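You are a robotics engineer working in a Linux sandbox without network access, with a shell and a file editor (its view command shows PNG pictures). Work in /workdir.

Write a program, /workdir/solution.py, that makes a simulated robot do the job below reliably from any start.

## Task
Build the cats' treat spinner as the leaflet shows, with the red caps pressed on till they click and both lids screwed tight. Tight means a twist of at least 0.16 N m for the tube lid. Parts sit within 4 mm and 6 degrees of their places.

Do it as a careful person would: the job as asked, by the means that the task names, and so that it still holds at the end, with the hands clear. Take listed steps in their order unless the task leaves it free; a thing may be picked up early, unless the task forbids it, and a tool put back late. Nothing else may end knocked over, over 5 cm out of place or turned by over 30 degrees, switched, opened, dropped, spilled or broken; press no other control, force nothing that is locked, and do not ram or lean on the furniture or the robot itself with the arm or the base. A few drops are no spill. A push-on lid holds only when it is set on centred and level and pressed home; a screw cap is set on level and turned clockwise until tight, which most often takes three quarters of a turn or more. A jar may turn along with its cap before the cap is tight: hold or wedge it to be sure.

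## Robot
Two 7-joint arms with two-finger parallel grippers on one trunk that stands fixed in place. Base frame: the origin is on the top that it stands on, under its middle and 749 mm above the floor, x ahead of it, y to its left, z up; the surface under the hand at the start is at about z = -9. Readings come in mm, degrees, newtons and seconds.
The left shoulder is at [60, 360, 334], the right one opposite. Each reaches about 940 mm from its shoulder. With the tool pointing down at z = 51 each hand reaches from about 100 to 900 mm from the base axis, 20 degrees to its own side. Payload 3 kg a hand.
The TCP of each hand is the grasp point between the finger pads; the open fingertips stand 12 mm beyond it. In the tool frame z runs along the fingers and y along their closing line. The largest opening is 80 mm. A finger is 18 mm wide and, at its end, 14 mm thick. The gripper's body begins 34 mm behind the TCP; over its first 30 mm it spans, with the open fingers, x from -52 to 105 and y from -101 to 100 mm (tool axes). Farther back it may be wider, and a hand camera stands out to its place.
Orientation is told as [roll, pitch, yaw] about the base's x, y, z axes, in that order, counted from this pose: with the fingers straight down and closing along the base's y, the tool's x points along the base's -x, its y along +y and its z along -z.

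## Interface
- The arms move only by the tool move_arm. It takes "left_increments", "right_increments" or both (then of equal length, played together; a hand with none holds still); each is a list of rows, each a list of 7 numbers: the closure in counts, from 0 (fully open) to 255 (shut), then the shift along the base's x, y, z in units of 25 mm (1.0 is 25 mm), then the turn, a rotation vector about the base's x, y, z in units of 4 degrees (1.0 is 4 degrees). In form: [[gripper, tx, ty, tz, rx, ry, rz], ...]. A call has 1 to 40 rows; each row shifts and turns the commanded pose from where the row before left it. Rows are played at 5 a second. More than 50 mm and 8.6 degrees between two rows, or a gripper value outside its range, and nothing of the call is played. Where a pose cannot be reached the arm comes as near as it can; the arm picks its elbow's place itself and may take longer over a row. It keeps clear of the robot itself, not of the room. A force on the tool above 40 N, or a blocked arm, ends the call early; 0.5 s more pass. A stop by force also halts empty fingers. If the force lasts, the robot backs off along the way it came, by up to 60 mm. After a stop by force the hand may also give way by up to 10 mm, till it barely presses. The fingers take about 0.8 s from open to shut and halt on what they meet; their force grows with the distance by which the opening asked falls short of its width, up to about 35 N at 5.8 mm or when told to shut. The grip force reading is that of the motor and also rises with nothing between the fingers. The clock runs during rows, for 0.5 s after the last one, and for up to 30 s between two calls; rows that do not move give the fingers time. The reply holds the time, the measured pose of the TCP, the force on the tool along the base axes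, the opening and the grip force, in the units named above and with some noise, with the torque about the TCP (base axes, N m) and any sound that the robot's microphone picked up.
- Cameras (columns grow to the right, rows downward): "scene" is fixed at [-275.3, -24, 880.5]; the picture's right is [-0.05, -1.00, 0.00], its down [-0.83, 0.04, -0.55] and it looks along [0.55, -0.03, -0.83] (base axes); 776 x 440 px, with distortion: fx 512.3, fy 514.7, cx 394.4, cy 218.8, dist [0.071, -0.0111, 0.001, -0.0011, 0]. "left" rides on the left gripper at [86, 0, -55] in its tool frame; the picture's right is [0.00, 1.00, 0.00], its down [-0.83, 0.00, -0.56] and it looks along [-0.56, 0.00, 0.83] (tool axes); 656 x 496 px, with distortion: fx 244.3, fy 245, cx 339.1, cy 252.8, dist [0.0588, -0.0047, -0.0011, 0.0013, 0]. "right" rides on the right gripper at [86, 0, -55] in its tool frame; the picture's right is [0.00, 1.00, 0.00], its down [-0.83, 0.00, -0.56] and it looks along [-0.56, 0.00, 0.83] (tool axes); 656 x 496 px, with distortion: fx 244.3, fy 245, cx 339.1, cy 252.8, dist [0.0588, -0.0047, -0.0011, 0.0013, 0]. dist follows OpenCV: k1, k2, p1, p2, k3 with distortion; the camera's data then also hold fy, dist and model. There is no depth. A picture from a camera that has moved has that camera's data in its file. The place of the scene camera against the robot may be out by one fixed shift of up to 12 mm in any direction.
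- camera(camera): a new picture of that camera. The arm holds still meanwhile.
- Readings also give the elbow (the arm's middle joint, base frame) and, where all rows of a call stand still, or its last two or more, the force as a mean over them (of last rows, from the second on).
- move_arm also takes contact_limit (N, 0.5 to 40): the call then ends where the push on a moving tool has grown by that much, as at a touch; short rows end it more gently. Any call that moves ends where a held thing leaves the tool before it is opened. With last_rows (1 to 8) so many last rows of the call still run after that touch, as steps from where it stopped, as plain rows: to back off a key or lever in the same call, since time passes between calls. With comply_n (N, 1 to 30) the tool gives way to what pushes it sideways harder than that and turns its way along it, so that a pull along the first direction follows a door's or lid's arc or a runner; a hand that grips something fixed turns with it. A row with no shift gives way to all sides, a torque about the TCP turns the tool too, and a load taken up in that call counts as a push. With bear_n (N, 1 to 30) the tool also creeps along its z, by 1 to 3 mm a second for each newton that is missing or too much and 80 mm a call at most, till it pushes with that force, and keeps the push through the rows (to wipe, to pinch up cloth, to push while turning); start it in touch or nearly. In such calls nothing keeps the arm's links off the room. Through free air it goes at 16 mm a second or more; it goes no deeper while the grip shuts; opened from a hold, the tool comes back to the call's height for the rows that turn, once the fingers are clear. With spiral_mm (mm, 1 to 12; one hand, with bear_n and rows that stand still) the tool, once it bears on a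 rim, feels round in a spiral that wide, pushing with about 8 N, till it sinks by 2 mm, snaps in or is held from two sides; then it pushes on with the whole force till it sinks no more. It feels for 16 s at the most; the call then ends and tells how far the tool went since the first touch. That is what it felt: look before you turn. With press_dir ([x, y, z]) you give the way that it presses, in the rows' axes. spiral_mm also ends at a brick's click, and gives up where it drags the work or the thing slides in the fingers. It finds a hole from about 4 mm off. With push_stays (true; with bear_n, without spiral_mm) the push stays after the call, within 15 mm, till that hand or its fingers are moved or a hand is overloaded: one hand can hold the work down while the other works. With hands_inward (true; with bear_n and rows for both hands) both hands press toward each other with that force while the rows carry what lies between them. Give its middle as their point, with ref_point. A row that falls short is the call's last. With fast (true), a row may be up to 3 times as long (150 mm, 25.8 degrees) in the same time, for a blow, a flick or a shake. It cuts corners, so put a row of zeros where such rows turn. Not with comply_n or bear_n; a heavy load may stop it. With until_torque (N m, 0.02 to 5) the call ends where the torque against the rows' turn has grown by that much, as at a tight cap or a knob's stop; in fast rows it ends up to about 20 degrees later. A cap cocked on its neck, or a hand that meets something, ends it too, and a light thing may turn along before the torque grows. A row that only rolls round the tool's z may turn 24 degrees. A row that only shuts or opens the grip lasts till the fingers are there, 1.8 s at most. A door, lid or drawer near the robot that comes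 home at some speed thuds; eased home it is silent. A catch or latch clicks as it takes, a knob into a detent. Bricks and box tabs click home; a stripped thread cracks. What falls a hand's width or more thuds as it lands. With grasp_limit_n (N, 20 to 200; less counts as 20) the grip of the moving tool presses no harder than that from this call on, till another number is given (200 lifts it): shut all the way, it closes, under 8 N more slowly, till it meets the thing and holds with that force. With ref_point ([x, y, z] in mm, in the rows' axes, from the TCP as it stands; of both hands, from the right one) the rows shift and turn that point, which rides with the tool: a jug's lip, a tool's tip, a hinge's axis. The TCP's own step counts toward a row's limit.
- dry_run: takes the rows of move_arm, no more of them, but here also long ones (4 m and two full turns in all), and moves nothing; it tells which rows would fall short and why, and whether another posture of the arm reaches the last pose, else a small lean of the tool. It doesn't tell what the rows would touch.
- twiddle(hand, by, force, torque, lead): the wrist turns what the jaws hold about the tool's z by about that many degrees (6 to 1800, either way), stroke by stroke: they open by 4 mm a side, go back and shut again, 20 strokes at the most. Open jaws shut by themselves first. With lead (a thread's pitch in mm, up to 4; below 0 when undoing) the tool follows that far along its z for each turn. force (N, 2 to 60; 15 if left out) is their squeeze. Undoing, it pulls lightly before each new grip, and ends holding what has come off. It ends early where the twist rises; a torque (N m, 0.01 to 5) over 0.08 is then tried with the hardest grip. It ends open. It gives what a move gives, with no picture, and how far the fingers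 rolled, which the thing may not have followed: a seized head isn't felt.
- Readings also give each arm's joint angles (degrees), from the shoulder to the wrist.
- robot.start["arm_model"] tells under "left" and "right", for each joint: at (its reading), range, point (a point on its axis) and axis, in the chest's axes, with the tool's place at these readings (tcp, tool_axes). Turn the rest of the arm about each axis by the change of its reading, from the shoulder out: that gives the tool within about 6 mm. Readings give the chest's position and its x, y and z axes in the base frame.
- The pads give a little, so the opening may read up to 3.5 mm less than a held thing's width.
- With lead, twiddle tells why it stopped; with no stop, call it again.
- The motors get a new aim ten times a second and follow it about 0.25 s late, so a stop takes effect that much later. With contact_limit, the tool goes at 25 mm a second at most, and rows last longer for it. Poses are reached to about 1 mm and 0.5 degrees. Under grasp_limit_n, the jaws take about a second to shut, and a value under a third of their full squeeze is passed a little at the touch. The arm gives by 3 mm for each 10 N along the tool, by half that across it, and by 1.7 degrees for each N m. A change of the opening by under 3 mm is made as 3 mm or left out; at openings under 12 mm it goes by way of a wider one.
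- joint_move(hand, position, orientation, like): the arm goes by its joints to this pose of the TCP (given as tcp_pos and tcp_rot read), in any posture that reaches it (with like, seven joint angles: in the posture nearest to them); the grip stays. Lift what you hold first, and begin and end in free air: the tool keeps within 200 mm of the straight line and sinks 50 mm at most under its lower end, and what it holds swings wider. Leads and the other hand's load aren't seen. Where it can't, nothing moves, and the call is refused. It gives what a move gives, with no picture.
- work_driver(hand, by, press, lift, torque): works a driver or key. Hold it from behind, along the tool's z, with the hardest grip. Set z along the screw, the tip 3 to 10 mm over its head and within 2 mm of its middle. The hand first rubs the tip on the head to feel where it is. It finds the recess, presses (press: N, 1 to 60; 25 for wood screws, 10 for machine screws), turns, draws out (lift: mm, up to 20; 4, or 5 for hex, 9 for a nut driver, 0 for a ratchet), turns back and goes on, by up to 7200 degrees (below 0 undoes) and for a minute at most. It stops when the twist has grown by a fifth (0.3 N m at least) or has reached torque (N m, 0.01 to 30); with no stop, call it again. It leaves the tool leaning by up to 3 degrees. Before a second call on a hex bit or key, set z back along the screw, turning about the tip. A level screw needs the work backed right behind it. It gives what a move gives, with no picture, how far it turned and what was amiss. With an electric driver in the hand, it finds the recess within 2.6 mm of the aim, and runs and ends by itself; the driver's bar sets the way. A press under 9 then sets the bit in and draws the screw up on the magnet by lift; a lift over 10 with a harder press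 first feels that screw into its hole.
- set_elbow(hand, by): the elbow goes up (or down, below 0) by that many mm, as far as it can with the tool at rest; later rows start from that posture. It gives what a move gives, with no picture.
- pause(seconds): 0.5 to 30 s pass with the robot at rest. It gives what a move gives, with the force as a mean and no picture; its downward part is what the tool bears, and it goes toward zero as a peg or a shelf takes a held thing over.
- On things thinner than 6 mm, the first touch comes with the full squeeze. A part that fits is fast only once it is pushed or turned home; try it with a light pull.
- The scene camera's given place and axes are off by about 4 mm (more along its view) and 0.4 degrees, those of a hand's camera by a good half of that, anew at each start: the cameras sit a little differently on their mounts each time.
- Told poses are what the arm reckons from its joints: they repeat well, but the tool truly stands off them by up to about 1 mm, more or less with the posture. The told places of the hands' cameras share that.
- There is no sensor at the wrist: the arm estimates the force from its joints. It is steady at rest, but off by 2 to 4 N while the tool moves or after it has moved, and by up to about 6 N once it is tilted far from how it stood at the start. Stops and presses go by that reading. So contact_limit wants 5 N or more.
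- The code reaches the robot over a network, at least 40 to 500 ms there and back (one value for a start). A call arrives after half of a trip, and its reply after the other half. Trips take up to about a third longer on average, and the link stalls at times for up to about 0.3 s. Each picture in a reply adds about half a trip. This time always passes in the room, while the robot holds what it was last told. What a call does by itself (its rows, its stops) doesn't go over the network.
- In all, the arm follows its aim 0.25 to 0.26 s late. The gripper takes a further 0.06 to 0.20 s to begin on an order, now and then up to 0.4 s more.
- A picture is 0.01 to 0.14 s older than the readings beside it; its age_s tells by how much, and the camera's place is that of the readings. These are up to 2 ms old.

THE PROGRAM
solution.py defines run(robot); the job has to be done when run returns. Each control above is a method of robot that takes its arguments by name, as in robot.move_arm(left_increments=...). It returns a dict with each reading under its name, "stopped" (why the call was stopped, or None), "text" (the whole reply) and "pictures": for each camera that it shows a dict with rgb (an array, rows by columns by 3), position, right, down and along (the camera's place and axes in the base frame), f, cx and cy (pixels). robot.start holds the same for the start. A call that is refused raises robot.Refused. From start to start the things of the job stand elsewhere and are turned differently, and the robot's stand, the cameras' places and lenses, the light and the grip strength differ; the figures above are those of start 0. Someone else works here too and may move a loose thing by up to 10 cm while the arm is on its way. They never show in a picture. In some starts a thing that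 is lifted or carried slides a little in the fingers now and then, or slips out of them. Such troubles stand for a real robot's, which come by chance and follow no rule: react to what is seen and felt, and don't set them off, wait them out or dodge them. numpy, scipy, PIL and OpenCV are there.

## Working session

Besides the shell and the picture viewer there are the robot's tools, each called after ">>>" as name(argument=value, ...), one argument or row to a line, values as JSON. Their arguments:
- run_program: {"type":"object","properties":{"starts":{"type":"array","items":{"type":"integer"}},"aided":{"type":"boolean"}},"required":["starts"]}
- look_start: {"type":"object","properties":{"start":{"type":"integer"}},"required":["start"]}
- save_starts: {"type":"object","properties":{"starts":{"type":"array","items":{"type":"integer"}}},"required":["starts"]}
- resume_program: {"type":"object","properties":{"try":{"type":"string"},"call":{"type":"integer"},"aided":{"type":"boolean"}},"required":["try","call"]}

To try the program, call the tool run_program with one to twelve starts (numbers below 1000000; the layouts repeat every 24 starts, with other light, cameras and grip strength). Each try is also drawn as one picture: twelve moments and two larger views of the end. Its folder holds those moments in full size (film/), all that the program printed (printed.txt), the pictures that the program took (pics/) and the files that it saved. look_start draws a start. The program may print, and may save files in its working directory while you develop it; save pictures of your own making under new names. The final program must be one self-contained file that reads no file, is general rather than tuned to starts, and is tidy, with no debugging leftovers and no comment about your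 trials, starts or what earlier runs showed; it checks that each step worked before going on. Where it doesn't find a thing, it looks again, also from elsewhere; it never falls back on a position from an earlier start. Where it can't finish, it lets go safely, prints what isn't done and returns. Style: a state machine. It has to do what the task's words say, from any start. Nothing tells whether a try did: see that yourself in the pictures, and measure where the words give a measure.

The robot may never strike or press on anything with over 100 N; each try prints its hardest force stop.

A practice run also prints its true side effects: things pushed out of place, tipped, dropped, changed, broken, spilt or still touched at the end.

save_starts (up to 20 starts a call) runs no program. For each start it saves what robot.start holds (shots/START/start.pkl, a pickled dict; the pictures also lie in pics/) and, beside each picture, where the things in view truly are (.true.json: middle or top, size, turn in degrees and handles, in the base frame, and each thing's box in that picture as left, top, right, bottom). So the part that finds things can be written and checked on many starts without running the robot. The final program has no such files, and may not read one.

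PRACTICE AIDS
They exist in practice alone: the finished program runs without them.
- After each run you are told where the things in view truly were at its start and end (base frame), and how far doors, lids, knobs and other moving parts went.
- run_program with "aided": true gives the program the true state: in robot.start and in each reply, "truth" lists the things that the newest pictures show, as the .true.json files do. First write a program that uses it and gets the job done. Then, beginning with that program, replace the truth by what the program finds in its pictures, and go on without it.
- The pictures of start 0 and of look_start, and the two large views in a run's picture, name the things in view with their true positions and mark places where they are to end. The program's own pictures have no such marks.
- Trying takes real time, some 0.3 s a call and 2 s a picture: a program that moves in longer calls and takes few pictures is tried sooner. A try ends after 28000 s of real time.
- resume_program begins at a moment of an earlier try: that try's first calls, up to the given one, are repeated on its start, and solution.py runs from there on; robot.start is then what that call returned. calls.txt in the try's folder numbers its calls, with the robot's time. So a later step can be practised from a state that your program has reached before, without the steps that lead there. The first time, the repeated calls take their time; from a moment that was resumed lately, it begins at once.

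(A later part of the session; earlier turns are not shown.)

```bash
cd /workdir && cat src/10_geometry.py src/40_vision.py
```

```text
"""Builds the cats' treat spinner: three uprights, two tubes, three caps, two lids.

Lengths are in mm, angles in degrees, poses are 4 x 4 matrices in the base frame.
"""
import copy
import itertools
from collections import namedtuple
from contextlib import suppress
from enum import Enum, auto

import cv2
import numpy as np
from numpy.linalg import inv, norm
from scipy import ndimage
from scipy.sparse.csgraph import dijkstra
from scipy.spatial.transform import Rotation

# ---------------------------------------------------------------- geometry

X, Y, Z = np.eye(3)

# A box, or a cylinder along its z; half holds the half sizes.
Solid = namedtuple("Solid", "pose half round")


def first(entry):
    return entry[0]


def shift(offset):
    pose = np.eye(4)
    pose[:3, 3] = offset
    return pose


def turn(rotation_vector):
    pose = np.eye(4)
    pose[:3, :3] = cv2.Rodrigues(np.radians(np.asarray(rotation_vector, float)))[0]
    return pose


def turn_of(pose):
    return Rotation.from_matrix(pose[..., :3, :3]).as_rotvec(degrees=True)


def place_of(pose):
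    return pose[..., :3, 3]


def yaw_of(pose):
    return np.degrees(np.arctan2(pose[1, 0], pose[0, 0]))


def angle_between(a, b):
    return np.degrees(np.arctan2(norm(np.cross(a, b)), np.dot(a, b)))


def near(a, b, distance, angle):
    return norm(place_of(a) - place_of(b)) < distance and norm(turn_of(inv(a) @ b)) < angle


def nearest_in_turn(poses, pose):
    return min(poses, key=lambda other: norm(turn_of(inv(other) @ pose)))


def apply(pose, points):
    """Points (n, 3) carried by one pose or by a stack of poses."""
    return points @ np.swapaxes(pose[..., :3, :3], -1, -2) + pose[..., None, :3, 3]


def steps_between(a, b):
    """Poses on the straight way from a up to, but without, b."""
    offset, rotation = place_of(b) - place_of(a), turn_of(inv(a) @ b)
    count = int(max(norm(offset) / 35, norm(rotation) / 15)) + 1
    return [shift(offset * n / count) @ a @ turn(rotation * n / count) for n in range(count)]


def box(centre, size):
    return Solid(shift(centre), np.array(size) / 2, False)


def cylinder(centre, diameter, length, rotation=(0, 0, 0)):
    return Solid(shift(centre) @ turn(rotation), np.array([diameter, diameter, length]) / 2, True)


def placed(pose, solids):
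    return [solid._replace(pose=pose @ solid.pose) for solid in solids]


def corners(solid):
    if solid.round:
        around = np.radians(np.arange(0, 360, 30))
        unit = [(np.cos(a), np.sin(a), z) for a in around for z in (-1, 1)]
    else:
        unit = list(itertools.product((-1, 1), repeat=3))
    return apply(solid.pose, np.array(unit) * solid.half)


def distance_to(solids, points):
    """Signed distance from each point to the nearest of the solids."""
    flat = points.reshape(-1, 3).T
    nearest = np.full(flat.shape[1], 1e4)
    for solid in solids:
        x, y, z = np.abs(solid.pose[:3, :3].T @ (flat - solid.pose[:3, 3:]))
        if solid.round:
            x, y = np.sqrt(x * x + y * y) - solid.half[0], -1e4
        else:
            x, y = x - solid.half[0], y - solid.half[1]
        z = z - solid.half[2]
        outside = np.sqrt(np.maximum(x, 0) ** 2 + np.maximum(y, 0) ** 2 + np.maximum(z, 0) ** 2)
        inside = np.minimum(np.maximum(np.maximum(x, y), z), 0)
        nearest = np.minimum(nearest, outside + inside)
    return nearest.reshape(points.shape[:-1])


def hidden_by(solids, points, eye):
    """Which points have one of the solids between them and the eye."""
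    hidden = np.zeros(len(points), bool)
    for solid in solids:
        to_solid = inv(solid.pose)
        start = apply(to_solid, points)
        ray = apply(to_solid, eye[None]) - start + 1e-9
        half = solid.half - 0.15
        one, other = (-half - start) / ray, (half - start) / ray
        enter, leave = np.minimum(one, other), np.maximum(one, other)
        if solid.round:
            a = np.sum(ray[:, :2] ** 2, 1)
            b = np.sum(ray[:, :2] * start[:, :2], 1)
            c = np.sum(start[:, :2] ** 2, 1) - half[0] ** 2
            root = np.sqrt(np.maximum(b * b - a * c, 0))
            enter[:, 0], leave[:, 0] = (-b - root) / a, (-b + root) / a
        hidden |= np.maximum(enter.max(1), 0) < np.minimum(leave.min(1), 1)
    return hidden


# ---------------------------------------------------------------- pictures

# Brightness and two colour differences, weighted so that shadows count for little.
CONTRAST = np.array([[0.2, 0.2, 0.2], [1, -1, 0], [0, 1, -1]], np.float32)

# The range of hue and the least saturation.
COLOURS = {"pale wood": (27.5, 42, 0.33), "orange": (12, 27.5, 0.4), "red": (-20, 12, 0.42),
           "teal": (155, 192, 0.3), "warm": (-20, 70, 0.05), "cool": (130, 250, 0.06)}


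def sample(image, pixels):
    """The image's values at an (n, m, 2) array of pixel positions."""
    return cv2.remap(image, pixels.astype(np.float32), None, cv2.INTER_LINEAR)


class View:
    """A picture with its camera. The camera's frame has x to the right, y down and z ahead."""

    def __init__(self, picture):
        self.rgb = np.asarray(picture["rgb"], np.float32)
        self.pose = shift(picture["position"])
        left, _, right = np.linalg.svd(np.transpose([picture[axis] for axis in ("right", "down", "along")]))
        self.pose[:3, :3] = left @ right
        self.focal = np.array([picture["f"], picture.get("fy", picture["f"])])
        self.centre = np.array([picture["cx"], picture["cy"]])
        self.distortion = np.array(picture.get("dist", np.zeros(5)), float)
        self.usable = np.zeros(self.rgb.shape[:2], np.uint8)
        self.usable[3:-3, 3:-3] = 1
        self.masks = {}

    def project(self, points):
        local = (points - place_of(self.pose)) @ self.pose[:3, :3]
        depth = np.maximum(local[..., 2], 0.4 * np.hypot(local[..., 0], local[..., 1]) + 1e-6)
        x, y = local[..., 0] / depth, local[..., 1] / depth
        k1, k2, p1, p2, k3 = self.distortion
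        r2 = x * x + y * y
        gain = 1 + r2 * (k1 + r2 * (k2 + r2 * k3))
        return np.stack([x * gain + 2 * p1 * x * y + p2 * (r2 + 2 * x * x),
                         y * gain + 2 * p2 * x * y + p1 * (r2 + 2 * y * y)], -1) * self.focal + self.centre

    def shows(self, points):
        return sample(self.usable, self.project(points)[None])[0] > 0

    def without(self, solids):
        """This view with what these solids cover marked as not usable."""
        view = copy.copy(self)
        view.usable = self.usable.copy()
        for solid in solids:
            hull = cv2.convexHull(np.rint(self.project(corners(solid))).astype(np.int32))
            cv2.fillConvexPoly(view.usable, hull, 0)
            cv2.polylines(view.usable, [hull], True, 0, 3)
        return view

    def balance(self, table_points):
        """Takes the colour cast out, so that the table top comes out grey."""
        colours = sample(self.rgb, self.project(table_points)[None])[0][self.shows(table_points)] + 1
        greyish = colours[(colours.min(1) > 0.72 * colours.max(1)) & (colours.max(1) < 250)]
        if len(greyish) > 30:
            self.rgb = self.rgb / np.median(greyish / greyish.mean(1, keepdims=True), 0)

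    def mask(self, colour):
        """Where the picture has that colour. White is a level; bright is whiter than what is round it."""
        if colour not in self.masks:
            smooth = cv2.GaussianBlur(self.rgb, (0, 0), 1.5 if colour in ("warm", "cool") else 0.6)
            hue, saturation, value = cv2.split(cv2.cvtColor(smooth, cv2.COLOR_RGB2HSV))
            if colour == "white":
                mask = np.log(smooth[..., 0] + 20) - 5 - saturation * (value > 60)
            elif colour == "bright":
                level, patch = np.uint8(np.clip(100 * self.mask("white") + 180, 0, 255)), np.ones((13, 13))
                around = np.maximum(cv2.medianBlur(level, 121), cv2.morphologyEx(level, cv2.MORPH_OPEN, patch))
                mask = np.clip((np.float32(level) - around) / 12 - 0.5, 0, 1) * (saturation < 0.2)
                mask = cv2.morphologyEx(mask, cv2.MORPH_CLOSE, patch)
            else:
                low, high, least = COLOURS[colour]
                mask = np.float32(((hue - low) % 360 < high - low) & (saturation > least))
            self.masks[colour] = mask
        return self.masks[colour]

    def edges_seen(self, outline, pose, others=()):
        """The points and directions, in the base frame, of those edges that this view shows."""
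        edges, eye = outline.edges, place_of(inv(pose) @ self.pose)
        rays = eye - edges.points
        rays /= norm(rays, axis=1, keepdims=True)
        a, b = np.sum(rays * edges.face_a, 1), np.sum(rays * edges.face_b, 1)
        index = np.flatnonzero((a * b <= 0) | (~edges.smooth & (np.minimum(a, b) > 0.15)))
        index = index[~hidden_by(outline.solids, edges.points[index], eye)]
        points, along = apply(pose, edges.points[index]), edges.along[index] @ pose[:3, :3].T
        if not len(points):
            return points, along
        keep = self.shows(points) & ~hidden_by(others, points, place_of(self.pose))
        return points[keep], along[keep]

    def normals(self, points, along):
        tangents = self.project(points + 0.1 * along) - self.project(points)
        return tangents[:, ::-1] * (1, -1) / (norm(tangents, axis=1, keepdims=True) + 1e-9)

    def edge_strength(self, pixels, normals, offsets):
        """The contrast across each edge point, at these offsets along its normal."""
        def colours(further):
            across = pixels[:, None] + normals[:, None] * (offsets + further)[:, None]
            beside = normals[:, None, ::-1] * (1, -1)
            return np.mean([sample(self.rgb, across + side * beside) for side in (-1, 0, 1)], 0)

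        before, after = colours(-0.9), colours(0.9)
        brightness = cv2.blur((before + after).max(2) / 2, (25, 1), borderType=cv2.BORDER_REPLICATE)
        return norm((after - before) @ CONTRAST.T, axis=2), brightness + 30


# ---------------------------------------------------------------- fitting shapes to edges

# agreement is the share of the edge points that lie on an edge in the pictures.
Fit = namedtuple("Fit", "pose agreement count")


def nudge(frame, step):
    """The motion by a shift and a turn (six numbers) along and about the axes of a frame."""
    return frame @ shift(step[:3]) @ turn(step[3:]) @ inv(frame)


def edge_slopes(view, points, normals, frame):
    """By how many pixels each edge point moves along its normal for each kind of nudge."""
    pixels = view.project(points)
    return np.transpose([np.sum((view.project(apply(nudge(frame, 0.05 * step), points)) - pixels) * normals, 1)
                         for step in np.eye(6)]) / 0.05


def fit_edges(views, outline, pose, frame, leeway, others=(), reaches=(4, 3, 2, 1.5, 1.5)):
    """Moves a shape onto the edges nearest to it, by about leeway (six numbers, in a frame) at most."""
    leeway, total = np.array(leeway, float), np.zeros(6)
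    for reach in reaches:
        slopes, misses, weights, aligned = [], [], [], []
        for view in views:
            points, along = view.edges_seen(outline, nudge(frame, total * leeway) @ pose, others)
            if len(points) < 5:
                continue
            normals, offsets = view.normals(points, along), np.arange(-2 * reach, 2 * reach + 0.1, 0.5)
            pixels = view.project(points)
            strength, brightness = view.edge_strength(pixels, normals, offsets)
            is_peak = (strength[:, 1:-1] >= strength[:, :-2]) & (strength[:, 1:-1] > strength[:, 2:])
            merit = np.tanh(strength / brightness / 0.25) * np.exp(-0.5 * (offsets / reach) ** 2)
            rows, best = np.arange(len(points)), np.argmax(merit[:, 1:-1] * is_peak, 1)
            before, peak, after = (strength[rows, best + n] for n in range(3))
            between = (after - before) / np.maximum(2 * peak - before - after, 1e-6) / 4
            misses.append(offsets[best + 1] + between.clip(-0.5, 0.5))
            weights.append(is_peak[rows, best] * np.tanh(peak / brightness[rows, best] / 0.08) ** 2)
            slopes.append(edge_slopes(view, points, normals, frame) * leeway)
            lengthwise, _ = view.edge_strength(pixels, normals[:, ::-1] * (1, -1), np.array([-1., 0, 1]))
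            aligned.append(peak > 2 * lengthwise.mean(1))
        if not slopes:
            return Fit(pose, 0, 0)
        slopes, misses, weights, aligned = map(np.concatenate, (slopes, misses, weights, aligned))
        step = np.zeros(6)
        for tolerance in reach * np.array([1, 0.6, 0.4, 0.4]):
            trust = weights / (1 + ((misses - slopes @ step) / tolerance) ** 2) ** 2
            step = np.linalg.solve(slopes.T * trust @ slopes + np.eye(6), slopes.T * trust @ misses - total)
        total += step
    on_edge = (np.abs(misses - slopes @ step) < 1) & (weights > 0.12) & aligned
    return Fit(nudge(frame, total * leeway) @ pose, on_edge.mean(), len(misses))


def seek_edges(views, outline, pose, frame, leeway, others=()):
    """Like fit_edges, but first tries poses all over the leeway for the one that lies on most edges."""
    leeway = np.array(leeway, float)
    steps = np.random.default_rng(0).uniform(-1, 1, (6000, 6))
    steps[::2] *= 0.4
    merit, count = np.zeros(len(steps)), 0
    for view in views:
        points, along = view.edges_seen(outline, pose, others)
        if len(points) < 5:
            continue
        normals, offsets = view.normals(points, along), np.arange(-45, 45.1, 0.5)
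        strength, brightness = view.edge_strength(view.project(points), normals, offsets)
        strength = cv2.dilate(np.tanh(strength / brightness / 0.15), np.ones((1, 3)))
        strength = cv2.GaussianBlur(strength, (9, 1), 1.5)
        moves = (steps * leeway) @ edge_slopes(view, points, normals, frame).T
        columns = np.rint(2 * (moves - offsets[0])).astype(int).clip(0, len(offsets) - 1)
        merit += strength[np.arange(len(points)), columns].sum(1)
        count += len(points)
    best = np.argsort(0.01 * count * norm(steps, axis=1) - merit)[:3]
    fits = [fit_edges(views, outline, nudge(frame, step * leeway * (leeway >= 1)) @ pose, frame, leeway, others)
            for step in [np.zeros(6), *steps[best]]]
    return max(fits, key=lambda fit: fit.agreement + 0.02 * (fit is fits[0]))
```

```bash
cd /workdir && cat src/30_arm.py; cat dev/dbg.py dev/drop.py; cat dev/R dev/S dev/L dev/build.sh
```

```text
# ---------------------------------------------------------------- the robot's shape and reach

# Link length, offset and twist of the seven joints (modified Denavit-Hartenberg).
LINKS = [(0, 333, 0), (0, 0, -90), (0, 316, 90), (82.5, 0, 90),
         (-82.5, 384, -90), (0, 0, 90), (88, 0, 90)]
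LINK_POSES = [turn(twist * X) @ shift((length, 0, offset)) for length, offset, twist in LINKS]
FLANGE_TO_TOOL = shift(207 * Z) @ turn(135 * Z)
TOOL_DOWN = turn(180 * Y)
JOINT_SLACK = 3
MOST_LEAN_BACK = 53
SIDES = ("left", "right")
OTHER = dict(zip(SIDES, SIDES[::-1]))

# Balls that fill the links: link (from 0), x, y, z, radius.
ARM_BALLS = np.array([
    (0, 0, -75, 0, 60), (0, 0, -20, 0, 64), (0, 0, -20, -70, 62), (0, 0, 0, -125, 62),
    (0, 0, 0, -180, 62), (1, 0, 0, 25, 62), (1, 0, 0, 75, 60), (1, 0, -65, 25, 62),
    (1, 0, -125, 0, 60), (1, 0, -175, 0, 60), (2, 0, 0, -95, 60), (2, 30, 10, -45, 58),
    (2, 82, 20, 0, 56), (2, 82, 60, 0, 54), (3, 0, 0, 20, 56), (3, 0, 0, 60, 54),
    (3, -45, 35, 20, 56), (3, -82, 70, 0, 58), (3, -82, 115, 0, 58), (4, 0, 0, -215, 58),
    (4, 0, 40, -170, 48), (4, 0, 75, -125, 36), (4, 0, 88, -85, 34), (4, 0, 88, -45, 40),
    (4, 0, 80, 0, 52), (4, 0, 35, 0, 52), (5, 0, 0, 5, 52), (5, 45, 10, 0, 50),
    (5, 88, 38, 0, 48), (5, 88, -10, 0, 48), (6, 0, 0, 45, 46), (6, 0, 0, 75, 46),
    (6, 35, 35, 82, 28), (6, 55, 55, 84, 24)], float)
BALL_LINK = ARM_BALLS[:, 0].astype(int)

# Balls that fill the gripper's body, the plug on its back and the camera, in the tool frame.
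HAND_BALLS = np.array(
    [(0, y, -52, 20) for y in np.linspace(-86, 86, 11)]
    + [(0, y, -80, 26) for y in np.linspace(-79, 79, 7)]
    + [(-41, y, z, 13) for y in (-12, 12) for z in (-51, -70)]
    + [(93, 0, -65, 22), (72, 0, -85, 11), (52, 0, -100, 11)], float)

HAND_BULK = [box((30, 0, -72), (175, 212, 82)), box((0, 0, -10), (24, 136, 46))]

MAST = [cylinder((0, 0, 20), 114, 60), cylinder((0, 0, 62), 84, 40), box((-28, 0, 90), (190, 58, 26)),
        cylinder((-85, 0, 95), 76, 40), cylinder((-92, 0, 590), 42, 1000, (0, -10, 0)),
        box((-160, 0, 950), (280, 200, 250))]
FEET = [solid for y in (-360, 360) for solid in (
    cylinder((55, y, 70), 160, 140), box((-45, y, 50), (105, 185, 100)), box((28, y, -20), (255, 190, 40)))]
ROBOT_BODY = MAST + FEET

# The robot itself keeps its arms out of this space round their feet, and about this far apart.
ROUND_FEET = [solid for y in (-360, 360) for solid in (
    cylinder((55, y, 70), 220, 200), box((-60, y, 40), (130, 238, 170)), box((28, y, -20), (255, 190, 40)))]
ARMS_APART = 36
TRUNK_APART = 15


def finger_balls(opening):
    one = [(x, y, z, 3) for x in (-6, 6) for y in (3, 11.5) for z in (9, -3)]
    one += [(0, 12, -13, 10), (0, 16, -26, 12)]
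    return np.array([(x, side * (opening / 2 + y), z, r) for side in (-1, 1) for x, y, z, r in one])


def hand_in_view(opening):
    """The parts of the hand that its own camera sees, in the tool frame."""
    one = [(7.3, 2, (17.5, 14.6, 15)), (15, -10, (21, 14, 9)), (19.5, -25, (21, 15, 22))]
    return ([box((0, side * (opening / 2 + y), z), size) for side in (-1, 1) for y, z, size in one]
            + [box((0, y, -65), (40, 44, 60)) for y in range(-84, 85, 42)])


def spin(radians):
    """A stack of turns about z."""
    pose = np.tile(np.eye(4), np.shape(radians) + (1, 1))
    pose[..., 0, 0] = pose[..., 1, 1] = np.cos(radians)
    pose[..., 1, 0] = np.sin(radians)
    pose[..., 0, 1] = -pose[..., 1, 0]
    return pose


class Arm:
    """Kinematics of one arm. A posture is seven joint angles as the readings give them."""

    ZERO = np.array([0, 0, 0, 0, 0, 180, 45])

    def __init__(self, side, start):
        model = start["arm_model"][side]
        self.side = side
        mirror = -1 if side == "left" else 1
        self.sense = np.array([mirror, 1, mirror, -1, mirror, -1, mirror])
        self.low, self.high = np.array(model["range"]).T
        self.low[1] = -MOST_LEAN_BACK
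        self.base = shift(np.add(start["chest position"], model["point"][0]) - LINKS[0][1] * Z)

    def frames(self, postures):
        joints = spin(np.radians(np.atleast_2d(postures) * self.sense + self.ZERO))
        frame, frames = self.base, []
        for index, link in enumerate(LINK_POSES):
            frame = frame @ link @ joints[:, index]
            frames.append(frame)
        return np.stack(frames + [frame @ FLANGE_TO_TOOL], 1)

    def tool(self, posture):
        return self.frames(posture)[0, 7]

    def slack(self, postures):
        """How far each joint is from the nearer end of its range."""
        return np.minimum(postures - self.low, self.high - postures)

    def postures_for(self, tool):
        """The postures that reach a pose, with the last joint as the free parameter."""
        q7 = np.radians(np.tile(np.arange(-160, 161), 2))
        wrist = tool @ inv(FLANGE_TO_TOOL) @ spin(-q7) @ inv(LINK_POSES[6])
        shoulder = apply(inv(wrist), place_of(self.base @ LINK_POSES[0])[None])[:, 0]
        upper, fore = complex(-82.5, -316), complex(-82.5, 384)
        cosine = (abs(upper) ** 2 + abs(fore) ** 2 - np.sum(shoulder ** 2, 1)) / (2 * abs(upper * fore))
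        q4 = np.arccos(np.clip(cosine, -1, 1)) + np.angle(upper) - np.angle(fore)
        span = upper * np.exp(-1j * q4) - fore
        sine = shoulder[:, 2] / span.real
        q5 = np.arcsin(np.clip(sine, -1, 1))
        q5[len(q5) // 2:] = np.pi - q5[len(q5) // 2:]
        q6 = np.arctan2(span.imag, span.real * np.cos(q5)) - np.arctan2(shoulder[:, 1], shoulder[:, 0])
        rest = wrist @ inv(LINK_POSES[3] @ spin(q4) @ LINK_POSES[4] @ spin(q5) @ LINK_POSES[5] @ spin(q6))
        q1 = np.arctan2(rest[:, 1, 2], rest[:, 0, 2])
        q2 = np.arccos(np.clip(rest[:, 2, 2], -1, 1))
        q3 = np.arctan2(rest[:, 2, 1], -rest[:, 2, 0])
        real = (np.abs(cosine) < 1) & (np.abs(sine) < 1)
        joints = np.degrees(np.stack([q1, q2, q3, q4, q5, q6, q7], 1)[real])
        joints = np.vstack([joints, joints * [1, -1, 1, 1, 1, 1, 1] + [180, 0, 180, 0, 0, 0, 0]])
        postures = ((joints - self.ZERO) * self.sense - self.low) % 360 + self.low
        postures = postures[self.slack(postures).min(1) > JOINT_SLACK]
        travel = np.cumsum(np.abs(np.diff(postures, axis=0, prepend=postures[:1])).max(1))
        return postures[np.unique(travel // 9, return_index=True)[1]]

    def jacobian(self, frames):
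        """Tool motion per radian of each joint, with 300 mm counted as one radian."""
        axes = frames[:, :7, :3, 2] * self.sense[:, None]
        levers = place_of(frames[:, 7:]) - place_of(frames[:, :7])
        return np.swapaxes(np.concatenate([np.cross(axes, levers) / 300, axes], 2), 1, 2)

    def follow(self, postures, tool):
        """Where the postures go if the tool moves to a near pose, and which of them get there."""
        for _ in range(4):
            frames = self.frames(postures)
            error = np.hstack([(place_of(tool) - place_of(frames[:, 7])) / 300,
                               np.radians(turn_of(tool @ inv(frames[:, 7])))])
            jacobian = self.jacobian(frames)
            transposed = np.swapaxes(jacobian, 1, 2)
            step = transposed @ np.linalg.solve(jacobian @ transposed + 1e-3 * np.eye(6), error[..., None])
            postures = postures + np.degrees(step[..., 0])
        return postures, norm(error, axis=1) < 0.003

    def dexterity(self, postures):
        return np.linalg.svd(self.jacobian(self.frames(postures)), compute_uv=False)[:, -1]

    def balls(self, postures):
        """The middles of the balls of the links, and the tool's poses."""
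        frames = self.frames(postures)
        links = frames[:, BALL_LINK]
        return np.einsum("nbij,bj->nbi", links[..., :3, :3], ARM_BALLS[:, 1:4]) + place_of(links), frames[:, 7]


class Room:
    """What one arm has to keep clear of, and its ways through that."""

    def __init__(self, arm, solids, other_balls, opening, load=None):
        self.arm, self.other_balls, self.way_gap = arm, other_balls, 25
        self.solids = solids + MAST + ROUND_FEET
        self.tip_balls = finger_balls(opening)
        if load is not None:
            self.tip_balls = np.vstack([self.tip_balls, load])

    def tip_gap(self, tools):
        balls = self.tip_balls
        return (distance_to(self.solids, apply(tools, balls[:, :3])) - balls[:, 3]).min(-1)

    def hand_gap(self, tools):
        return (distance_to(self.solids, apply(tools, HAND_BALLS[:, :3])) - HAND_BALLS[:, 3]).min(-1)

    def arm_gap(self, postures):
        """The least gap between the links and the room, the other arm or the arm's own trunk."""
        def between(a, a_radii, b, b_radii):
            square = np.sum(a * a, -1)[..., None] + np.sum(b * b, -1)[..., None, :]
            square = square - 2 * a @ np.swapaxes(b, -1, -2)
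            return (np.sqrt(np.abs(square)) - a_radii[:, None] - b_radii).min((-1, -2))

        links, tools = self.arm.balls(postures)
        radii, moving, trunk, wrist = ARM_BALLS[:, 4], BALL_LINK > 1, BALL_LINK <= 1, BALL_LINK >= 4
        on_tool = np.vstack([HAND_BALLS, self.tip_balls])
        whole = np.concatenate([links, apply(tools, on_tool[:, :3])], 1)
        whole_radii = np.concatenate([radii, on_tool[:, 3]])
        end = np.concatenate([wrist, np.ones(len(on_tool), bool)])
        return np.min([(distance_to(self.solids, links[:, moving]) - radii[moving]).min(1),
                       between(whole, whole_radii, self.other_balls, radii) - ARMS_APART,
                       between(whole[:, end], whole_radii[end], links[:, trunk], radii[trunk]) - TRUNK_APART], 0)

    def gap(self, postures):
        tools = self.arm.frames(postures)[:, 7]
        return np.min([self.tip_gap(tools), self.hand_gap(tools), self.arm_gap(postures)], 0)

    def postures_along(self, tools):
        """Postures for the first of these poses that can go straight on through the rest.

        Gives them with their costs, the cheapest first.
        """
        nothing = np.zeros((0, 7)), np.zeros(0)
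        tools = np.array([step for a, b in zip(tools, tools[1:]) for step in steps_between(a, b)]
                         + [tools[-1]])
        tip, hand = self.tip_gap(tools).min(), self.hand_gap(tools).min()
        if tip < 0.5 or hand < 1.5:
            return nothing
        postures = self.arm.postures_for(tools[-1])
        cost = np.zeros(len(postures))
        for tool in tools[::-1]:
            if not len(postures):
                return nothing
            postures, reached = self.arm.follow(postures, tool)
            slack, gap = self.arm.slack(postures), self.arm_gap(postures)
            dexterity = self.arm.dexterity(postures)
            cost = np.maximum(cost, 4 * np.exp(-slack / 9).sum(1) + 5 * np.exp(-np.maximum(gap, 0) / 18)
                              + 5 * np.exp(-dexterity / 0.09) + 0.6 * (postures[:, 2] / 100) ** 2)
            keep = reached & (slack.min(1) > JOINT_SLACK) & (gap > 8) & (dexterity > 0.05)
            postures, cost = postures[keep], cost[keep]
        order = np.argsort(cost)
        return postures[order], cost[order] + 2 * np.exp(-hand / 10)

    def way(self, start, goal, random):
        """Postures that lead from start to goal with clear straight legs between them, or None."""
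        ends = np.array([start, goal])
        end_gaps = self.gap(ends)

        def clear(a, b):
            postures = np.linspace(a, b, int(np.abs(b - a).max() / 1.5) + 2)
            from_ends = np.abs(postures[:, None] - ends).max(2)
            wanted = np.minimum(self.way_gap, (end_gaps - 3 + 0.4 * from_ends).min(1))
            return bool(np.all(self.gap(postures) > wanted))

        nodes, tested = ends, {}
        for spread in (0, 8, 15, 25, 25, 40, 40, 60, 90):
            if spread:
                more = start + random.uniform(-0.2, 1.2, (90, 1)).clip(0, 1) * (goal - start)
                more = np.clip(more + random.normal(0, spread, more.shape),
                               self.arm.low + 8, self.arm.high - 8)
                nodes = np.vstack([nodes, more[self.gap(more) > self.way_gap + 15][:35]])
            tips = place_of(self.arm.frames(nodes)[:, 7])
            length = norm(nodes[:, None] - nodes, axis=2) + norm(tips[:, None] - tips, axis=2) / 4 + 20
            for _ in range(80):
                for (a, b), is_clear in tested.items():
                    if not is_clear:
                        length[a, b] = length[b, a] = np.inf
                total, before = dijkstra(length, indices=1, return_predecessors=True)
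                if np.isinf(total[0]):
                    break
                chain = [0]
                while chain[-1] != 1:
                    leg = (chain[-1], before[chain[-1]])
                    if leg not in tested:
                        tested[leg] = clear(*nodes[list(leg)])
                    if not tested[leg]:
                        break
                    chain.append(leg[1])
                else:
                    return nodes[chain]
        return None




import pickle,time
def log(*a): print(*a,file=open('log.txt','a'))
KIND={'spinner board':'board','slotted upright':'upright','treat tube':'tube','end cap':'cap','tube lid':'lid'}
class Dbg(Job):
    def __init__(s,robot):
        np.set_printoptions(precision=1,suppress=True,linewidth=190)
        Job.__init__(s,robot); s.n=0; s.truth=[]; H=s.hands; call=H.call; cam=robot.camera; s.quiet=True
        def c(control,**k):
            s.n+=1
            try: r=call(control,**k)
            except Setback as e: log('    #%d REFUSED'%s.n,k.get('hand'),*[np.rint(v).astype(int) for v in(k.get('position',0),k.get('like',0),H.posture(s.side))],str(e)[23:70]); s.n-=1; raise
            R=H.reading; STATES['call',s.n]=(control,k,{a:b for a,b in R.items() if a not in('pictures','text')})
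            ex=[l[:130] for l in R['text'].splitlines() if not l.startswith(('left_','right_','chest','time','truth','head')) and 'allow' not in l]
            if ex or 'contact_limit' in k or 'bear_n' in k: log('    #%d'%s.n,control,place_of(H.tool(s.side)),'F',np.array(R[s.side+'_wrist_force']),'o',H.opening(s.side),'h %.1f'%s.height_over_goal() if s.held is not None and s.move.goal is not None and s.bench.board.pose is not None else '',ex)
            return r
        def camera(**k):
            s.n+=1; r=cam(**k); s.truth=r.get('truth',[]); c=k['camera'].replace('scene','left'); STATES['look',s.n]=(c,H.tool(c),H.opening(c),s.truth,s.held); return r
        H.call=c; robot.camera=camera
        tl=s.bench.track_loose
        def track_loose(v,p):
            was={q:q.pose for q in s.bench.loose()}; tl(v,p)
            log('    #%d loose'%s.n,p.kind,'LOST' if p.pose is None else (place_of(p.pose)-place_of(was[p]),round(float(turn_of(p.pose@inv(was[p]))[2]),1)),s.err(p.kind,p.pose),[(q.kind,None if q.pose is None else place_of(q.pose)) for q in was if q is not p and q.pose is not was[q]])
        s.bench.track_loose=track_loose
        ff=s.bench.find_fallen; rv=s.bench.review
        def find_fallen(a,b,p,spot):
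            FREE.clear(); ff(a,b,p,spot); log('    #%d NOTE fallen'%s.n,p.kind,'spot',np.rint(spot),len(b),'views',p.pose is not None and (place_of(p.pose),round(angle_between(p.pose[:3,2],Z)),np.rint(place_of(inv(s.bench.board.pose)@p.pose))),s.err(p.kind,p.pose),['%.2f/%d'%f[1:] for f in sorted(FREE,key=lambda f:(.4-f[1])*f[2])[:1]])
        def review(v):
            m=s.bench.missing(); rv(v); m=[t.kind for t in s.bench.missing() if t not in m]
            if m: log('    NOTE review forgot',m)
        s.bench.find_fallen,s.bench.review=find_fallen,review
    def finish(s):
        r=Job.finish(s); s.hands.robot.camera(camera='scene'); b=[t for t in s.truth if KIND.get(t['name'])=='board']
        log('FINAL fitted',len(s.bench.fitted()),'setbacks',len(s.setbacks),'moves',s.moves)
        if b:
            P=shift(b[0]['centre']-16.5*Z)@turn(b[0]['yaw']*Z); o=[]
            for t in s.truth:
                k=KIND.get(t['name'])
                if k in SEATS:
                    p=apply(inv(P),np.array([t['centre']],float))[0]+(k=='lid')*4.8*Z; o.append('%s %.1f/%d/%d'%(k[0],min(norm(p-place_of(q)) for q in SEATS[k]),t['tilt'],0 if k=='lid' else (t['yaw']-b[0]['yaw']+45)%90-45))
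            log('FINAL truth',*o)
        return r
    def err(s,kind,pose):
        c=[t for t in s.truth if KIND.get(t['name'])==kind]
        if pose is None or not c: return ''
        p=place_of(pose)+(16.5*Z if kind=='board' else 0); t=min(c,key=lambda t:norm(t['centre']-p)); return 'err%s tilt%s'%(p-t['centre'],t['tilt'])
    def measure(s):
        h,b=s.held,s.bench.board.pose
        try: return Job.measure(s)
        finally:
            if s.held is not None and s.bench.board.pose is not None:
                D=s.held@inv(h); log('    #%d held'%s.n,place_of(D),turn_of(D),'ag',['%.2f/%d'%f[1:] for f in FITS[-2:]],s.err(s.move.part.kind,s.tool()@s.held),'board',place_of(s.bench.board.pose)-place_of(b),s.err('board',s.bench.board.pose))
    def step(s,state):
        t=time.time(); n=len(s.setbacks)
        s.dump(state)
        new=Job.step(s,state); m=s.move; x=''
        if (state,new) in((State.CHOOSE,State.APPROACH),(State.REPLAN,State.CARRY)): x='%s %s seat %s cost %.1f slant %d open %d at %s'%(m.part.kind,m.pick.side,m.seat,m.cost,round(angle_between(m.pick.tool[:3,2],-Z)),m.pick.opening,m.part.pose is not None and place_of(m.part.pose))+('' if m.seat is not None else ' to %s'%place_of(m.goal))
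        if state is State.CHECK: f=max(FITS[-8 if m.part.kind=='lid' else -1:],key=lambda f:f.agreement); D=inv(s.goal())@f.pose; x='%.2f/%d %s %s %s'%(f.agreement,f.count,place_of(D),turn_of(D),s.err(m.part.kind,s.goal()))
        if state is State.SURVEY: x='%.1f %s %s'%(s.bench.table,s.bench.wall,['%.2f'%f.agreement for f in FITS[:2]])
        if x or len(s.setbacks)>n or state not in(State.APPROACH,State.GRASP,State.CARRY,State.ALIGN,State.INSERT,State.LOCATE,State.RECOVER,State.SEARCH): log('#%d'%s.n,'%.0fs'%s.hands.reading['time'],state.name,'(%.0f)'%(time.time()-t),x,*['SETBACK '+a for a in s.setbacks[n:]])
        return new
    def dump(s,state):
        B=s.bench; m=s.move
        STATES[s.n]=dict(state=state.name,things=[dict(t.__dict__) for t in B.things],table=B.table,wall=B.wall,cor=dict(s.eyes.corrections),side=s.side,held=s.held,closure=dict(s.hands.closure),move=None if m is None else tuple(m._replace(part=B.things.index(m.part),pick=tuple(m.pick),take=m.take and tuple(m.take))),moves=s.moves,lost_at=s.lost_at,failures=list(s.failures),q={k:s.hands.posture(k) for k in SIDES})
        pickle.dump(STATES,open('states.pkl','wb'))
STATES={};FITS=[];_seek=seek_edges
def seek_edges(*a,**k): f=_seek(*a,**k); FITS.append(f); return f
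_fih=fit_in_hand
def fit_in_hand(*a): f=_fih(*a); FITS.append(f); return f
FREE=[];_free=fit_freely
def fit_freely(*a): f=_free(*a); FREE.append(f); return f
RESUME=None
def run(robot):
    j=Dbg(robot)
    if RESUME is None: j.run(); j.dump(State.DONE); return
    import base64; j.n,S=pickle.loads(base64.b64decode(RESUME)); B=j.bench
    for t,d in zip(B.things,S['things']): t.__dict__.update(d)
    B.table,B.wall,j.eyes.corrections,j.side,j.held,j.hands.closure=[S[k] for k in('table','wall','cor','side','held','closure')]
    if S['move']: m=Move(*S['move']); j.move=m._replace(part=B.things[m.part],pick=Pick(*m.pick),take=m.take and Pick(*m.take))
    j.moves,j.lost_at=S.get('moves',1),S.get('lost_at',[])
    state=State[S['state']]
    while state is not State.DONE and j.n<STOP: state=j.step(state)
    j.dump(state)

# test harness: opens the fingers at a random moment of a carry
class Dbg(Dbg):
    def exhausted(s): return Job.exhausted(s) or (len(s.setbacks)>1 and s.setbacks[-1]==s.setbacks[-2] and ('no way to move' in s.setbacks[-1] or 'not found' in s.setbacks[-1]))
P_DROP={'upright':.25,'tube':.35,'cap':.45,'lid':.5}
class Dbg(Dbg):
    def drop(s,way):
        H=s.hands; H.closure[s.side]=int(255*(1-(H.opening(s.side)+8)/80)); H.move_by(s.side,way,step=max(norm(way)/3,1)); H.grip(s.side,0); raise Setback('INJECTED drop at %s'%np.rint(place_of(s.tool())))
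    def carry(s):
        r=s.__dict__.setdefault('rng',np.random.default_rng(int(abs(place_of(s.bench.board.pose)[0])*1000))); s.late=False
        if not hasattr(s.move.part,'dropped') and r.random()<P_DROP[s.move.part.kind]:
            s.move.part.dropped=1; u=r.random()
            if u<.15: s.drop(20*Z)
            elif u<.7:
                H=s.hands; sw=H.swing
                def swing(side,q):
                    del H.swing; a=H.posture(side); b=a+r.uniform(.2,.95)*(q-a); sw(side,b); d=place_of(H.arms[side].tool(q))-place_of(s.tool()); s.drop(d*min(1,50/norm(d)))
                H.swing=swing
            else: s.late=True
        return Job.carry(s)
    def align(s):
        if s.late:
            k=s.move.part.kind; s.go(s.tool_over_goal(s.rng.uniform(ENTRY[k]+10,CLEAR[k]))); s.drop(np.array([*s.rng.normal(0,2,2),-3]))
        return Job.align(s)
#!/usr/bin/env python
# R run call [stop]: logging build that resumes from the last state boundary <= call
import sys,pickle,base64,os
S=pickle.load(open(f'/workdir/runs/{sys.argv[1]}/states.pkl','rb')); n=max(k for k in S if isinstance(k,int) and k<=int(sys.argv[2]))
if len(sys.argv)>4: S[n]['state']=sys.argv[4]
open('/workdir/dev/res.py','w').write('\nRESUME=%r\nSTOP=%s\n'%(base64.b64encode(pickle.dumps((n,S[n]))),(sys.argv[3:] or [99999])[0]))
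os.system('/workdir/dev/build.sh dev/dbg.py dev/res.py'); print('resume at',n,S[n]['state'])
#!/bin/bash
# S run : setbacks and notable lines of all starts of a run
for d in /workdir/runs/$1_start*; do r=$(basename $d); echo "== $r: $(grep -c ' CHECK ' $d/log.txt) checks, $(tail -1 $d/log.txt | cut -c1-60) $(tail -3 $d/printed.txt | cut -c1-200)"; /workdir/dev/L $r | grep -E "SETBACK|REFUSED|LOST|left the tool|pop|NOTE|FINAL" | cut -c1-${2:-190}; done
#!/bin/bash
# L run_start : compact log
sed -e 's/"\(left\|right\) joints allow[^"]*",\? \?//g' /workdir/runs/$1/log.txt | sed -e 's/array(//g; s/  */ /g; s/\[ /[/g; s/move_arm/mv/; s/ \[\]$//; s/stopped in row [0-9]* ([a-z]* hand): //; s/the force on the tool changed.*/touch/; s/the [a-z]* tool went since the first touch/went/; s/it sank and bears.*/sank/'
#!/bin/bash
# build.sh [extra files]: dev/sol.py = clean program, solution.py = program + extras
cd /workdir; cat src/[0-9]*.py > dev/sol.py; cat dev/sol.py "$@" > solution.py
```

```bash
cd /workdir && dev/L 029_start5 | grep -E "CHOOSE|REPLAN|SETBACK|NOTE|FINAL|LAY|DRAW" | cut -c1-200; echo; dev/L 029_start3 | grep -E "CHOOSE|REPLAN|SETBACK|NOTE|FINAL|LAY|DRAW" | cut -c1-200
```

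```text
#25 30s CHOOSE (2) upright right seat 0 cost 1.2 slant 55 open 56 at [187.9 88.4 -1.7]
#55 92s CHOOSE (1) upright right seat 1 cost 1.1 slant 55 open 56 at [151.4 -55.2 -1.7]
#80 134s CHOOSE (0) upright right seat 2 cost 1.6 slant 45 open 56 at [126.1 154.7 -1.6]
#106 179s CHOOSE (1) tube right seat 1 cost 2.0 slant 0 open 60 at [599. -321.7 37.9]
#134 220s CHOOSE (1) tube right seat 0 cost 4.4 slant 15 open 60 at [522.5 -418. 37.8]
#139 228s CHOOSE (1) tube right seat 0 cost 4.4 slant 15 open 60 at [520.1 -419.4 37.7]
#143 235s CHOOSE (1) tube right seat 0 cost 4.4 slant 15 open 60 at [520.5 -418.2 37.6]
#147 242s CHOOSE (1) tube right seat 0 cost 4.4 slant 15 open 60 at [520.1 -419.3 37.5]
#151 249s CHOOSE (1) tube right seat 0 cost 4.4 slant 15 open 60 at [520.4 -418.2 37.4]
#155 256s CHOOSE (1) tube right seat 0 cost 4.4 slant 15 open 60 at [520. -419. 37.3]
#159 263s CHOOSE (1) tube right seat 0 cost 4.4 slant 15 open 60 at [520.3 -418.2 37.3]
#163 270s CHOOSE (1) tube right seat 0 cost 4.4 slant 15 open 60 at [520.1 -419.4 37.2]
#167 277s CHOOSE (1) tube right seat 0 cost 4.4 slant 15 open 60 at [520.5 -418. 37.1]
#191 316s CHOOSE (1) cap left seat 0 cost 1.0 slant 0 open 62 at [353.6 64.2 -1.1]
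#220 360s CHOOSE (1) cap right seat 2 cost 1.0 slant 0 open 62 at [344.1 207.5 -1.1]
#235 384s CARRY (2) SETBACK INJECTED drop at [344. 206. 140.]
 #281 NOTE fallen cap spot [348. 203. 11.] 6 views ([349.8, 206.4, -1.6]), 0, [161., 403., 8.])) err[-0.2 0.4 -0.6] tilt0 ['0.88/515']
#281 463s CHOOSE (1) cap right seat 2 cost 1.0 slant 0 open 62 at [349.8 206.4 -1.6]
#310 517s CHOOSE (0) cap left seat 1 cost 3.6 slant 15 open 62 at [518.4 99.7 -1.1]
#320 533s CHOOSE (8) cap right seat None cost 6.2 slant 37 open 62 at [590.7 131.9 -1.3] to [360. 0. -2.]
#344 577s LAY_DOWN (8) 
#344 577s CHOOSE (0) cap left seat 1 cost 0.6 slant 0 open 62 at [360.4 -0.7 -0.5]
#374 621s CHOOSE (2) lid left seat 0 cost 0.4 slant 0 open 65 at [303.2 -67.7 -1.6]
#424 773s CHOOSE (1) lid right seat 1 cost 2.3 slant 0 open 65 at [453.8 -498.3 -1.6]
#476 930s CHOOSE (0) 
FINAL fitted 10 setbacks 1 moves 21
FINAL truth u 0.8/0/0 u 1.1/0/1 u 0.0/0/0 t 0.4/0/1 t 1.2/1/0 c 0.0/0/1 c 1.1/0/1 c 0.8/0/0 l 1.4/1/0 l 0.9/0/0

#25 32s CHOOSE (2) upright right seat 2 cost 1.3 slant 55 open 56 at [147.3 59.2 3.7]
#55 97s CHOOSE (1) upright right seat 1 cost 4.0 slant 55 open 56 at [99.7 106.2 3.7]
#82 141s CHOOSE (7) upright left seat None cost 4.5 slant 97 open 56 at [174.9 -74.2 3.6] to [400. 140. 2.7]
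#103 180s LAY_DOWN (7) 
#103 180s CHOOSE (0) upright right seat 0 cost 0.9 slant 55 open 56 at [400.6 139.5 3. ]
#123 212s ALIGN (3) SETBACK INJECTED drop at [445. -221. 165.]
 #169 NOTE fallen upright spot [439. -217. 43.] 6 views False ['0.49/974']
 #192 NOTE fallen upright spot [660. -202. 93.] 6 views False
 #193 NOTE fallen upright spot [60. 560. 21.] 0 views False ['0.00/0']
 #220 NOTE fallen upright spot [444. -220. 35.] 6 views False ['0.44/998']
#220 402s SEARCH (208) SETBACK a upright is not found
 #267 NOTE fallen upright spot [440. -217. 42.] 6 views False ['0.38/958']
 #267 NOTE fallen upright spot [132. 568. 18.] 0 views False ['0.00/0']
 #267 NOTE fallen upright spot [149. 522. 33.] 0 views False ['0.00/0']
 #290 NOTE fallen upright spot [444. -220. 35.] 6 views ([438.8, -212.7, 78.5]), 0, [-78., -3., 84.])) err[-0.2 0.3 8.5] tilt0 ['0.51/1015']
#290 548s CHOOSE (1) SETBACK there is no way to move the next upright
#315 597s CHOOSE (1) SETBACK there is no way to move the next upright
FINAL fitted 2 setbacks 4 moves 4
FINAL truth u 1.0/0/0 u 0.2/0/0 u 1.1/0/0 t 186.7/0/30 t 357.5/0/33 c 169.5/0/17 c 334.0/0/-41 c 188.1/0/-27 l 238.6/0/0 l 397.4/0/0
```

```bash
cd /workdir && cat dev/common.py dev/ed.py dev/t32.py dev/t35.py dev/t11.py
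```

```text
from sol import *
import pickle,glob,time,json,sys
from lay import truth
from cam import tile
np.set_printoptions(precision=2,suppress=True,linewidth=170)
def load(i):
    d=pickle.load(open(sorted(glob.glob(f'/workdir/runs/0*_start{i}/data.pkl'))[0],'rb'))
    s=pickle.load(open(f'/workdir/shots/{i}/start.pkl','rb'))
    return s,d,truth(i)
def tableof(T): return np.mean([t['centre'][2]-(16 if 'upr' in t['name'] else t['size'][2])/2 for t in T]+[t['foot_top_z'][0] for t in T])
def mk(p,tool,op,table,C=np.eye(4)):
    v=View(p);v.pose=v.pose@C
    if tool is not None:
        v=v.without(placed(tool,hand_in_view(op)))
    v.balance(grid((100,-560),(560,300),8,table).reshape(-1,3)); return v
def draw(v,items,k=3,pad=25):
    P=[v.project(v.edges_seen(o,p,ot)[0]) for o,p,ot in items]; A=np.vstack(P)
    x0,y0=np.maximum(A.min(0)-pad,0).astype(int);x1,y1=(A.max(0)+pad).astype(int)
    im=np.clip(v.rgb[y0:y1,x0:x1,::-1],0,255).astype(np.uint8); k=min(k,600/max(im.shape))
    im=cv2.resize(im,None,fx=k,fy=k,interpolation=cv2.INTER_CUBIC)
    for Q,c in zip(P,[(0,255,0),(255,255,0),(255,0,255)]*5):
        for q in Q: cv2.circle(im,tuple((((q-[x0,y0]+.5)*k-.5)*16).astype(int).tolist()),12,c,-1,cv2.LINE_AA,4)
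    return im
KIND={'spinner board':'board','slotted upright':'upright','treat tube':'tube','end cap':'cap','tube lid':'lid'}
def tpose(t,tz):
    k=KIND.get(t['name'],'leaflet'); h={'board':0,'upright':8,'tube':47.5,'cap':8.5,'lid':8,'leaflet':0}[k]
    P=shift([*t['centre'][:2],tz+h])@turn(t['yaw']*Z)
    return k,(P@turn(90*Y) if k=='upright' else P)
def picf(f):
    j=json.load(open(f[:-4]+'.json')); j['rgb']=cv2.imread(f)[...,::-1]; return j
def rect(v,F,w,h,k,grid=0):
    a,b=np.meshgrid(np.arange(-w*k,w*k+1)/k,np.arange(-h*k,h*k+1)/k)
    P=apply(F,np.stack([a.ravel(),b.ravel(),0*a.ravel()],1)).reshape(a.shape+(3,))
    im=cv2.remap(v.rgb,v.project(P).astype(np.float32),None,cv2.INTER_CUBIC).clip(0,255).astype(np.uint8)[...,::-1].copy()
    if grid: im[((a%grid==0)&(np.round(b*k)%3==0))|((b%grid==0)&(np.round(a*k)%3==0))]=(0,255,0); im[(a==0)|(b==0)]=(255,255,0)
    return im
def survey(i,tags=('survey',)):
    cal=pickle.load(open('/workdir/dev/cal.pkl','rb'));s,d,T=load(i);tz=tableof(T);vs=[]
    for tag,sd,p,t,o in d:
        if tag in tags and sd!='scene': v=mk(p,t,o,tz,cal[i,sd]); vs.append(v)
    return vs,[tpose(t,tz) for t in T],tz
def state(run,n):
    S=pickle.load(open(f'/workdir/runs/{run}/states.pkl','rb')); S=S[max(k for k in S if isinstance(k,int) and k<=n)]
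    B=Bench()
    for t,d in zip(B.things,S['things']): t.__dict__.update(d)
    B.table,B.wall=S['table'],S['wall']; return B,S
def picof(run,n):
    r='/workdir/runs/'+run
    calls=[int(l.split()[0]) for l in open(r+'/calls.txt') if l.split()[-1]=='camera']
    pics=[p for p in sorted(glob.glob(r+'/pics/*.png'),key=lambda p:int(p.split('/')[-1].split('_')[0])) if '/000_' not in p]
    return dict(zip(calls[::-1],pics[::-1]))[n]
def arms(i):
    s=pickle.load(open(f'/workdir/shots/{i%24}/start.pkl','rb')); return {k:Arm(k,s) for k in SIDES}
def fallen(i,run='027'):
    for d in pickle.load(open(f'/workdir/runs/{run}_start{i}/fallen.pkl','rb')):
        B=Bench(); B.table,B.wall=d['table'],d['wall']
        for t,x in zip(B.things,d['things']): t.__dict__.update(x)
        E=Eyes(None,B); E.corrections=d['cor']
        yield B,B.parts[d['idx']],d['truth'],[E.view(s,*sh) for s,sh,_ in d['shots']],[E.view(s,*sh) for s,sh,_ in d['close']]
def crop(v,c,mm=60,size=200):
    p=v.project(np.array(c,float)); r=mm*245/norm(place_of(v.pose)-c)
    return cv2.resize(cv2.getRectSubPix(v.rgb.astype(np.float32),(int(2*r),int(2*r)),tuple(p)).clip(0,255).astype(np.uint8)[...,::-1],(size,size),interpolation=cv2.INTER_CUBIC)
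def look(run,n):
    """bench, view, tool, held, state at camera call n"""
    B,S=state(run,n-1); c,tool,op,truth,held=pickle.load(open(f'/workdir/runs/{run}/states.pkl','rb'))['look',n]
    E=Eyes(None,B); E.corrections=S['cor'] or state(run,60)[1]['cor']; return B,E.view(c,picf(picof(run,n)),tool,op),tool,held,S
def whole(v,k=1): return cv2.resize(v.rgb.clip(0,255).astype(np.uint8)[...,::-1],None,fx=k,fy=k,interpolation=cv2.INTER_AREA)
def show(m):
    if m.cost==np.inf: return 'NONE'
    return '%s %s %.1f slant %d %s'%(m.part.kind,m.pick.side,m.cost,angle_between(m.pick.tool[:3,2],-Z),'seat %d'%m.seat if m.seat is not None else 'pass %d'%m.take.width if m.take else ('lay' if m.pick.width else 'drag')+' %s tilt %d'%(np.rint(place_of(m.goal)),angle_between(m.goal[:3,2],Z)))
def chain(B,A,p,most=4):
    o=[]
    for _ in range(most):
        t=time.time(); P=Planner(B,A); m=P.move_of([p]); o.append(show(m)+' (%.0fs)'%(time.time()-t))
        if m.cost==np.inf or m.seat is not None: break
        if m.take:
            p.pose=None; m=Planner(B,A).move_from_hand(p,m.take._replace(cost=0),True); o.append(show(m))
            if m.cost==np.inf or m.seat is not None: break
        g=m.goal; up=(g@inv(LIES[p.kind]))[:3,2]; up=-up if p.kind=='upright' and up[2]<0 else up; a=angle_between(up,Z)
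        if 1<a<80 and m.pick.width: c=np.cross(up,Z); g=nudge(shift(place_of(g)),[0,0,0,*(c/norm(c)*a)])@g; g=shift((B.table-heights_of(p.kind,g).min())*Z)@g
        p.pose=g
    return ' | '.join(o)
import glob
def rep(n,a,b):
    p=glob.glob(f'/workdir/src/{n}*.py')[0] if isinstance(n,int) else '/workdir/'+n; s=open(p).read()
    assert s.count(a)==1,(n,s.count(a),a[:70]); open(p,'w').write(s.replace(a,b))
def between(n,a,z,b):
    p=glob.glob(f'/workdir/src/{n}*.py')[0] if isinstance(n,int) else '/workdir/'+n; s=open(p).read()
    assert s.count(a)==1,(n,s.count(a),a[:70]); i=s.index(a); j=s.index(z,i+len(a)) if z else len(s); open(p,'w').write(s[:i]+b+s[j:])
from common import *
ims=[]
for i in map(int,sys.argv[1:]):
    got={}
    for n,(B,part,t,sv,cv) in enumerate(fallen(i)):
        for k,p in got.items(): B.parts[k].pose=p
        t0=time.time(); part.pose=None; c=np.array(t['centre']) if t else 0
        sp=list(itertools.islice(B.likely_spots(sv,part),5)); t1=time.time()
        if len(cv)>1: B.find_fallen(sv,cv,part,min(sp,key=lambda s:norm(s-c)))
        print(i,n,part.kind,t and t['tilt'],'%.0f+%.0fs'%(t1-t0,time.time()-t1),*[np.rint(s-c) for s in sp],'=>',part.pose is not None and (place_of(part.pose)-c,round(angle_between(part.pose[:3,2],Z))))
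        if part.pose is not None: got[B.parts.index(part)]=part.pose
from common import *
# random fallen poses against the half built spinner
rng=np.random.default_rng(int(sys.argv[1])); mode=sys.argv[3]
LI={'upright':[0*X,90*X],'tube':[90*X,180*X],'cap':[90*Y,180*X,180*X,90*X],'lid':[180*X]}
for it in range(int(sys.argv[2])):
    i=int(rng.integers(24)); B=pickle.load(open(f'bench{i}.pkl','rb')); kind=rng.choice(sys.argv[4:] or ['tube','cap','cap','lid','upright'])
    for k in SEATS:
        ps=[p for p in B.parts if p.kind==k]
        for s,p in enumerate(ps[:-1] if k==kind else ps): B.fit(p,s,B.board.pose@SEATS[k][s])
        if k==kind: p=ps[-1]; break
    while 1:
        tl=LI[kind]+[0*X]*(mode=='board'); tl=tl[rng.integers(len(tl))]; xy=rng.uniform(-1,1,2)*((115,60) if mode=='board' else (250,200))
        g=B.board.pose@shift([*xy,0])@turn(rng.uniform(0,360)*Z)@turn(tl)@LIES[kind]; g=shift((B.table+27.2*(mode=='board')-heights_of(kind,g).min())*Z)@g
        if distance_to(B.solids(p)+ROBOT_BODY+B.bounds(),apply(g,SHAPES[kind].edges.points)+Z).min()>0.1 and g[0,3]>60: break
    p.pose=g; print(i,kind,tl.astype(int),np.rint(place_of(inv(B.board.pose)@g)[:2]),np.rint(place_of(g)[:2]),chain(B,arms(i),p),flush=True)
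from common import *
for i in map(int,sys.argv[1:]):
    B=pickle.load(open(f'bench{i}.pkl','rb')); s=pickle.load(open(f'/workdir/shots/{i}/start.pkl','rb')); arms={k:Arm(k,s) for k in SIDES}; out=[];t0=time.time()
    for n in range(18):
        kind=next((k for k in SEATS if B.open_seats(k)),None)
        if kind is None: break
        m=Planner(B,arms).best_move(kind)
        if m is None: out.append(kind+' NONE');break
        out.append('%s%s%s:%.1f%.0s'%(kind[0],m.pick.side[0].upper(),('>' if m.pick.width else '~') if m.seat is None else m.seat,m.cost,round(angle_between(m.pick.tool[:3,2],-Z))))
        if m.seat is None: m.part.pose=m.goal
        else: B.fit(m.part,m.seat,B.board.pose@SEATS[kind][m.seat]@m.goal)
    print(i,*out,'t%.0f'%(time.time()-t0),flush=True)
```

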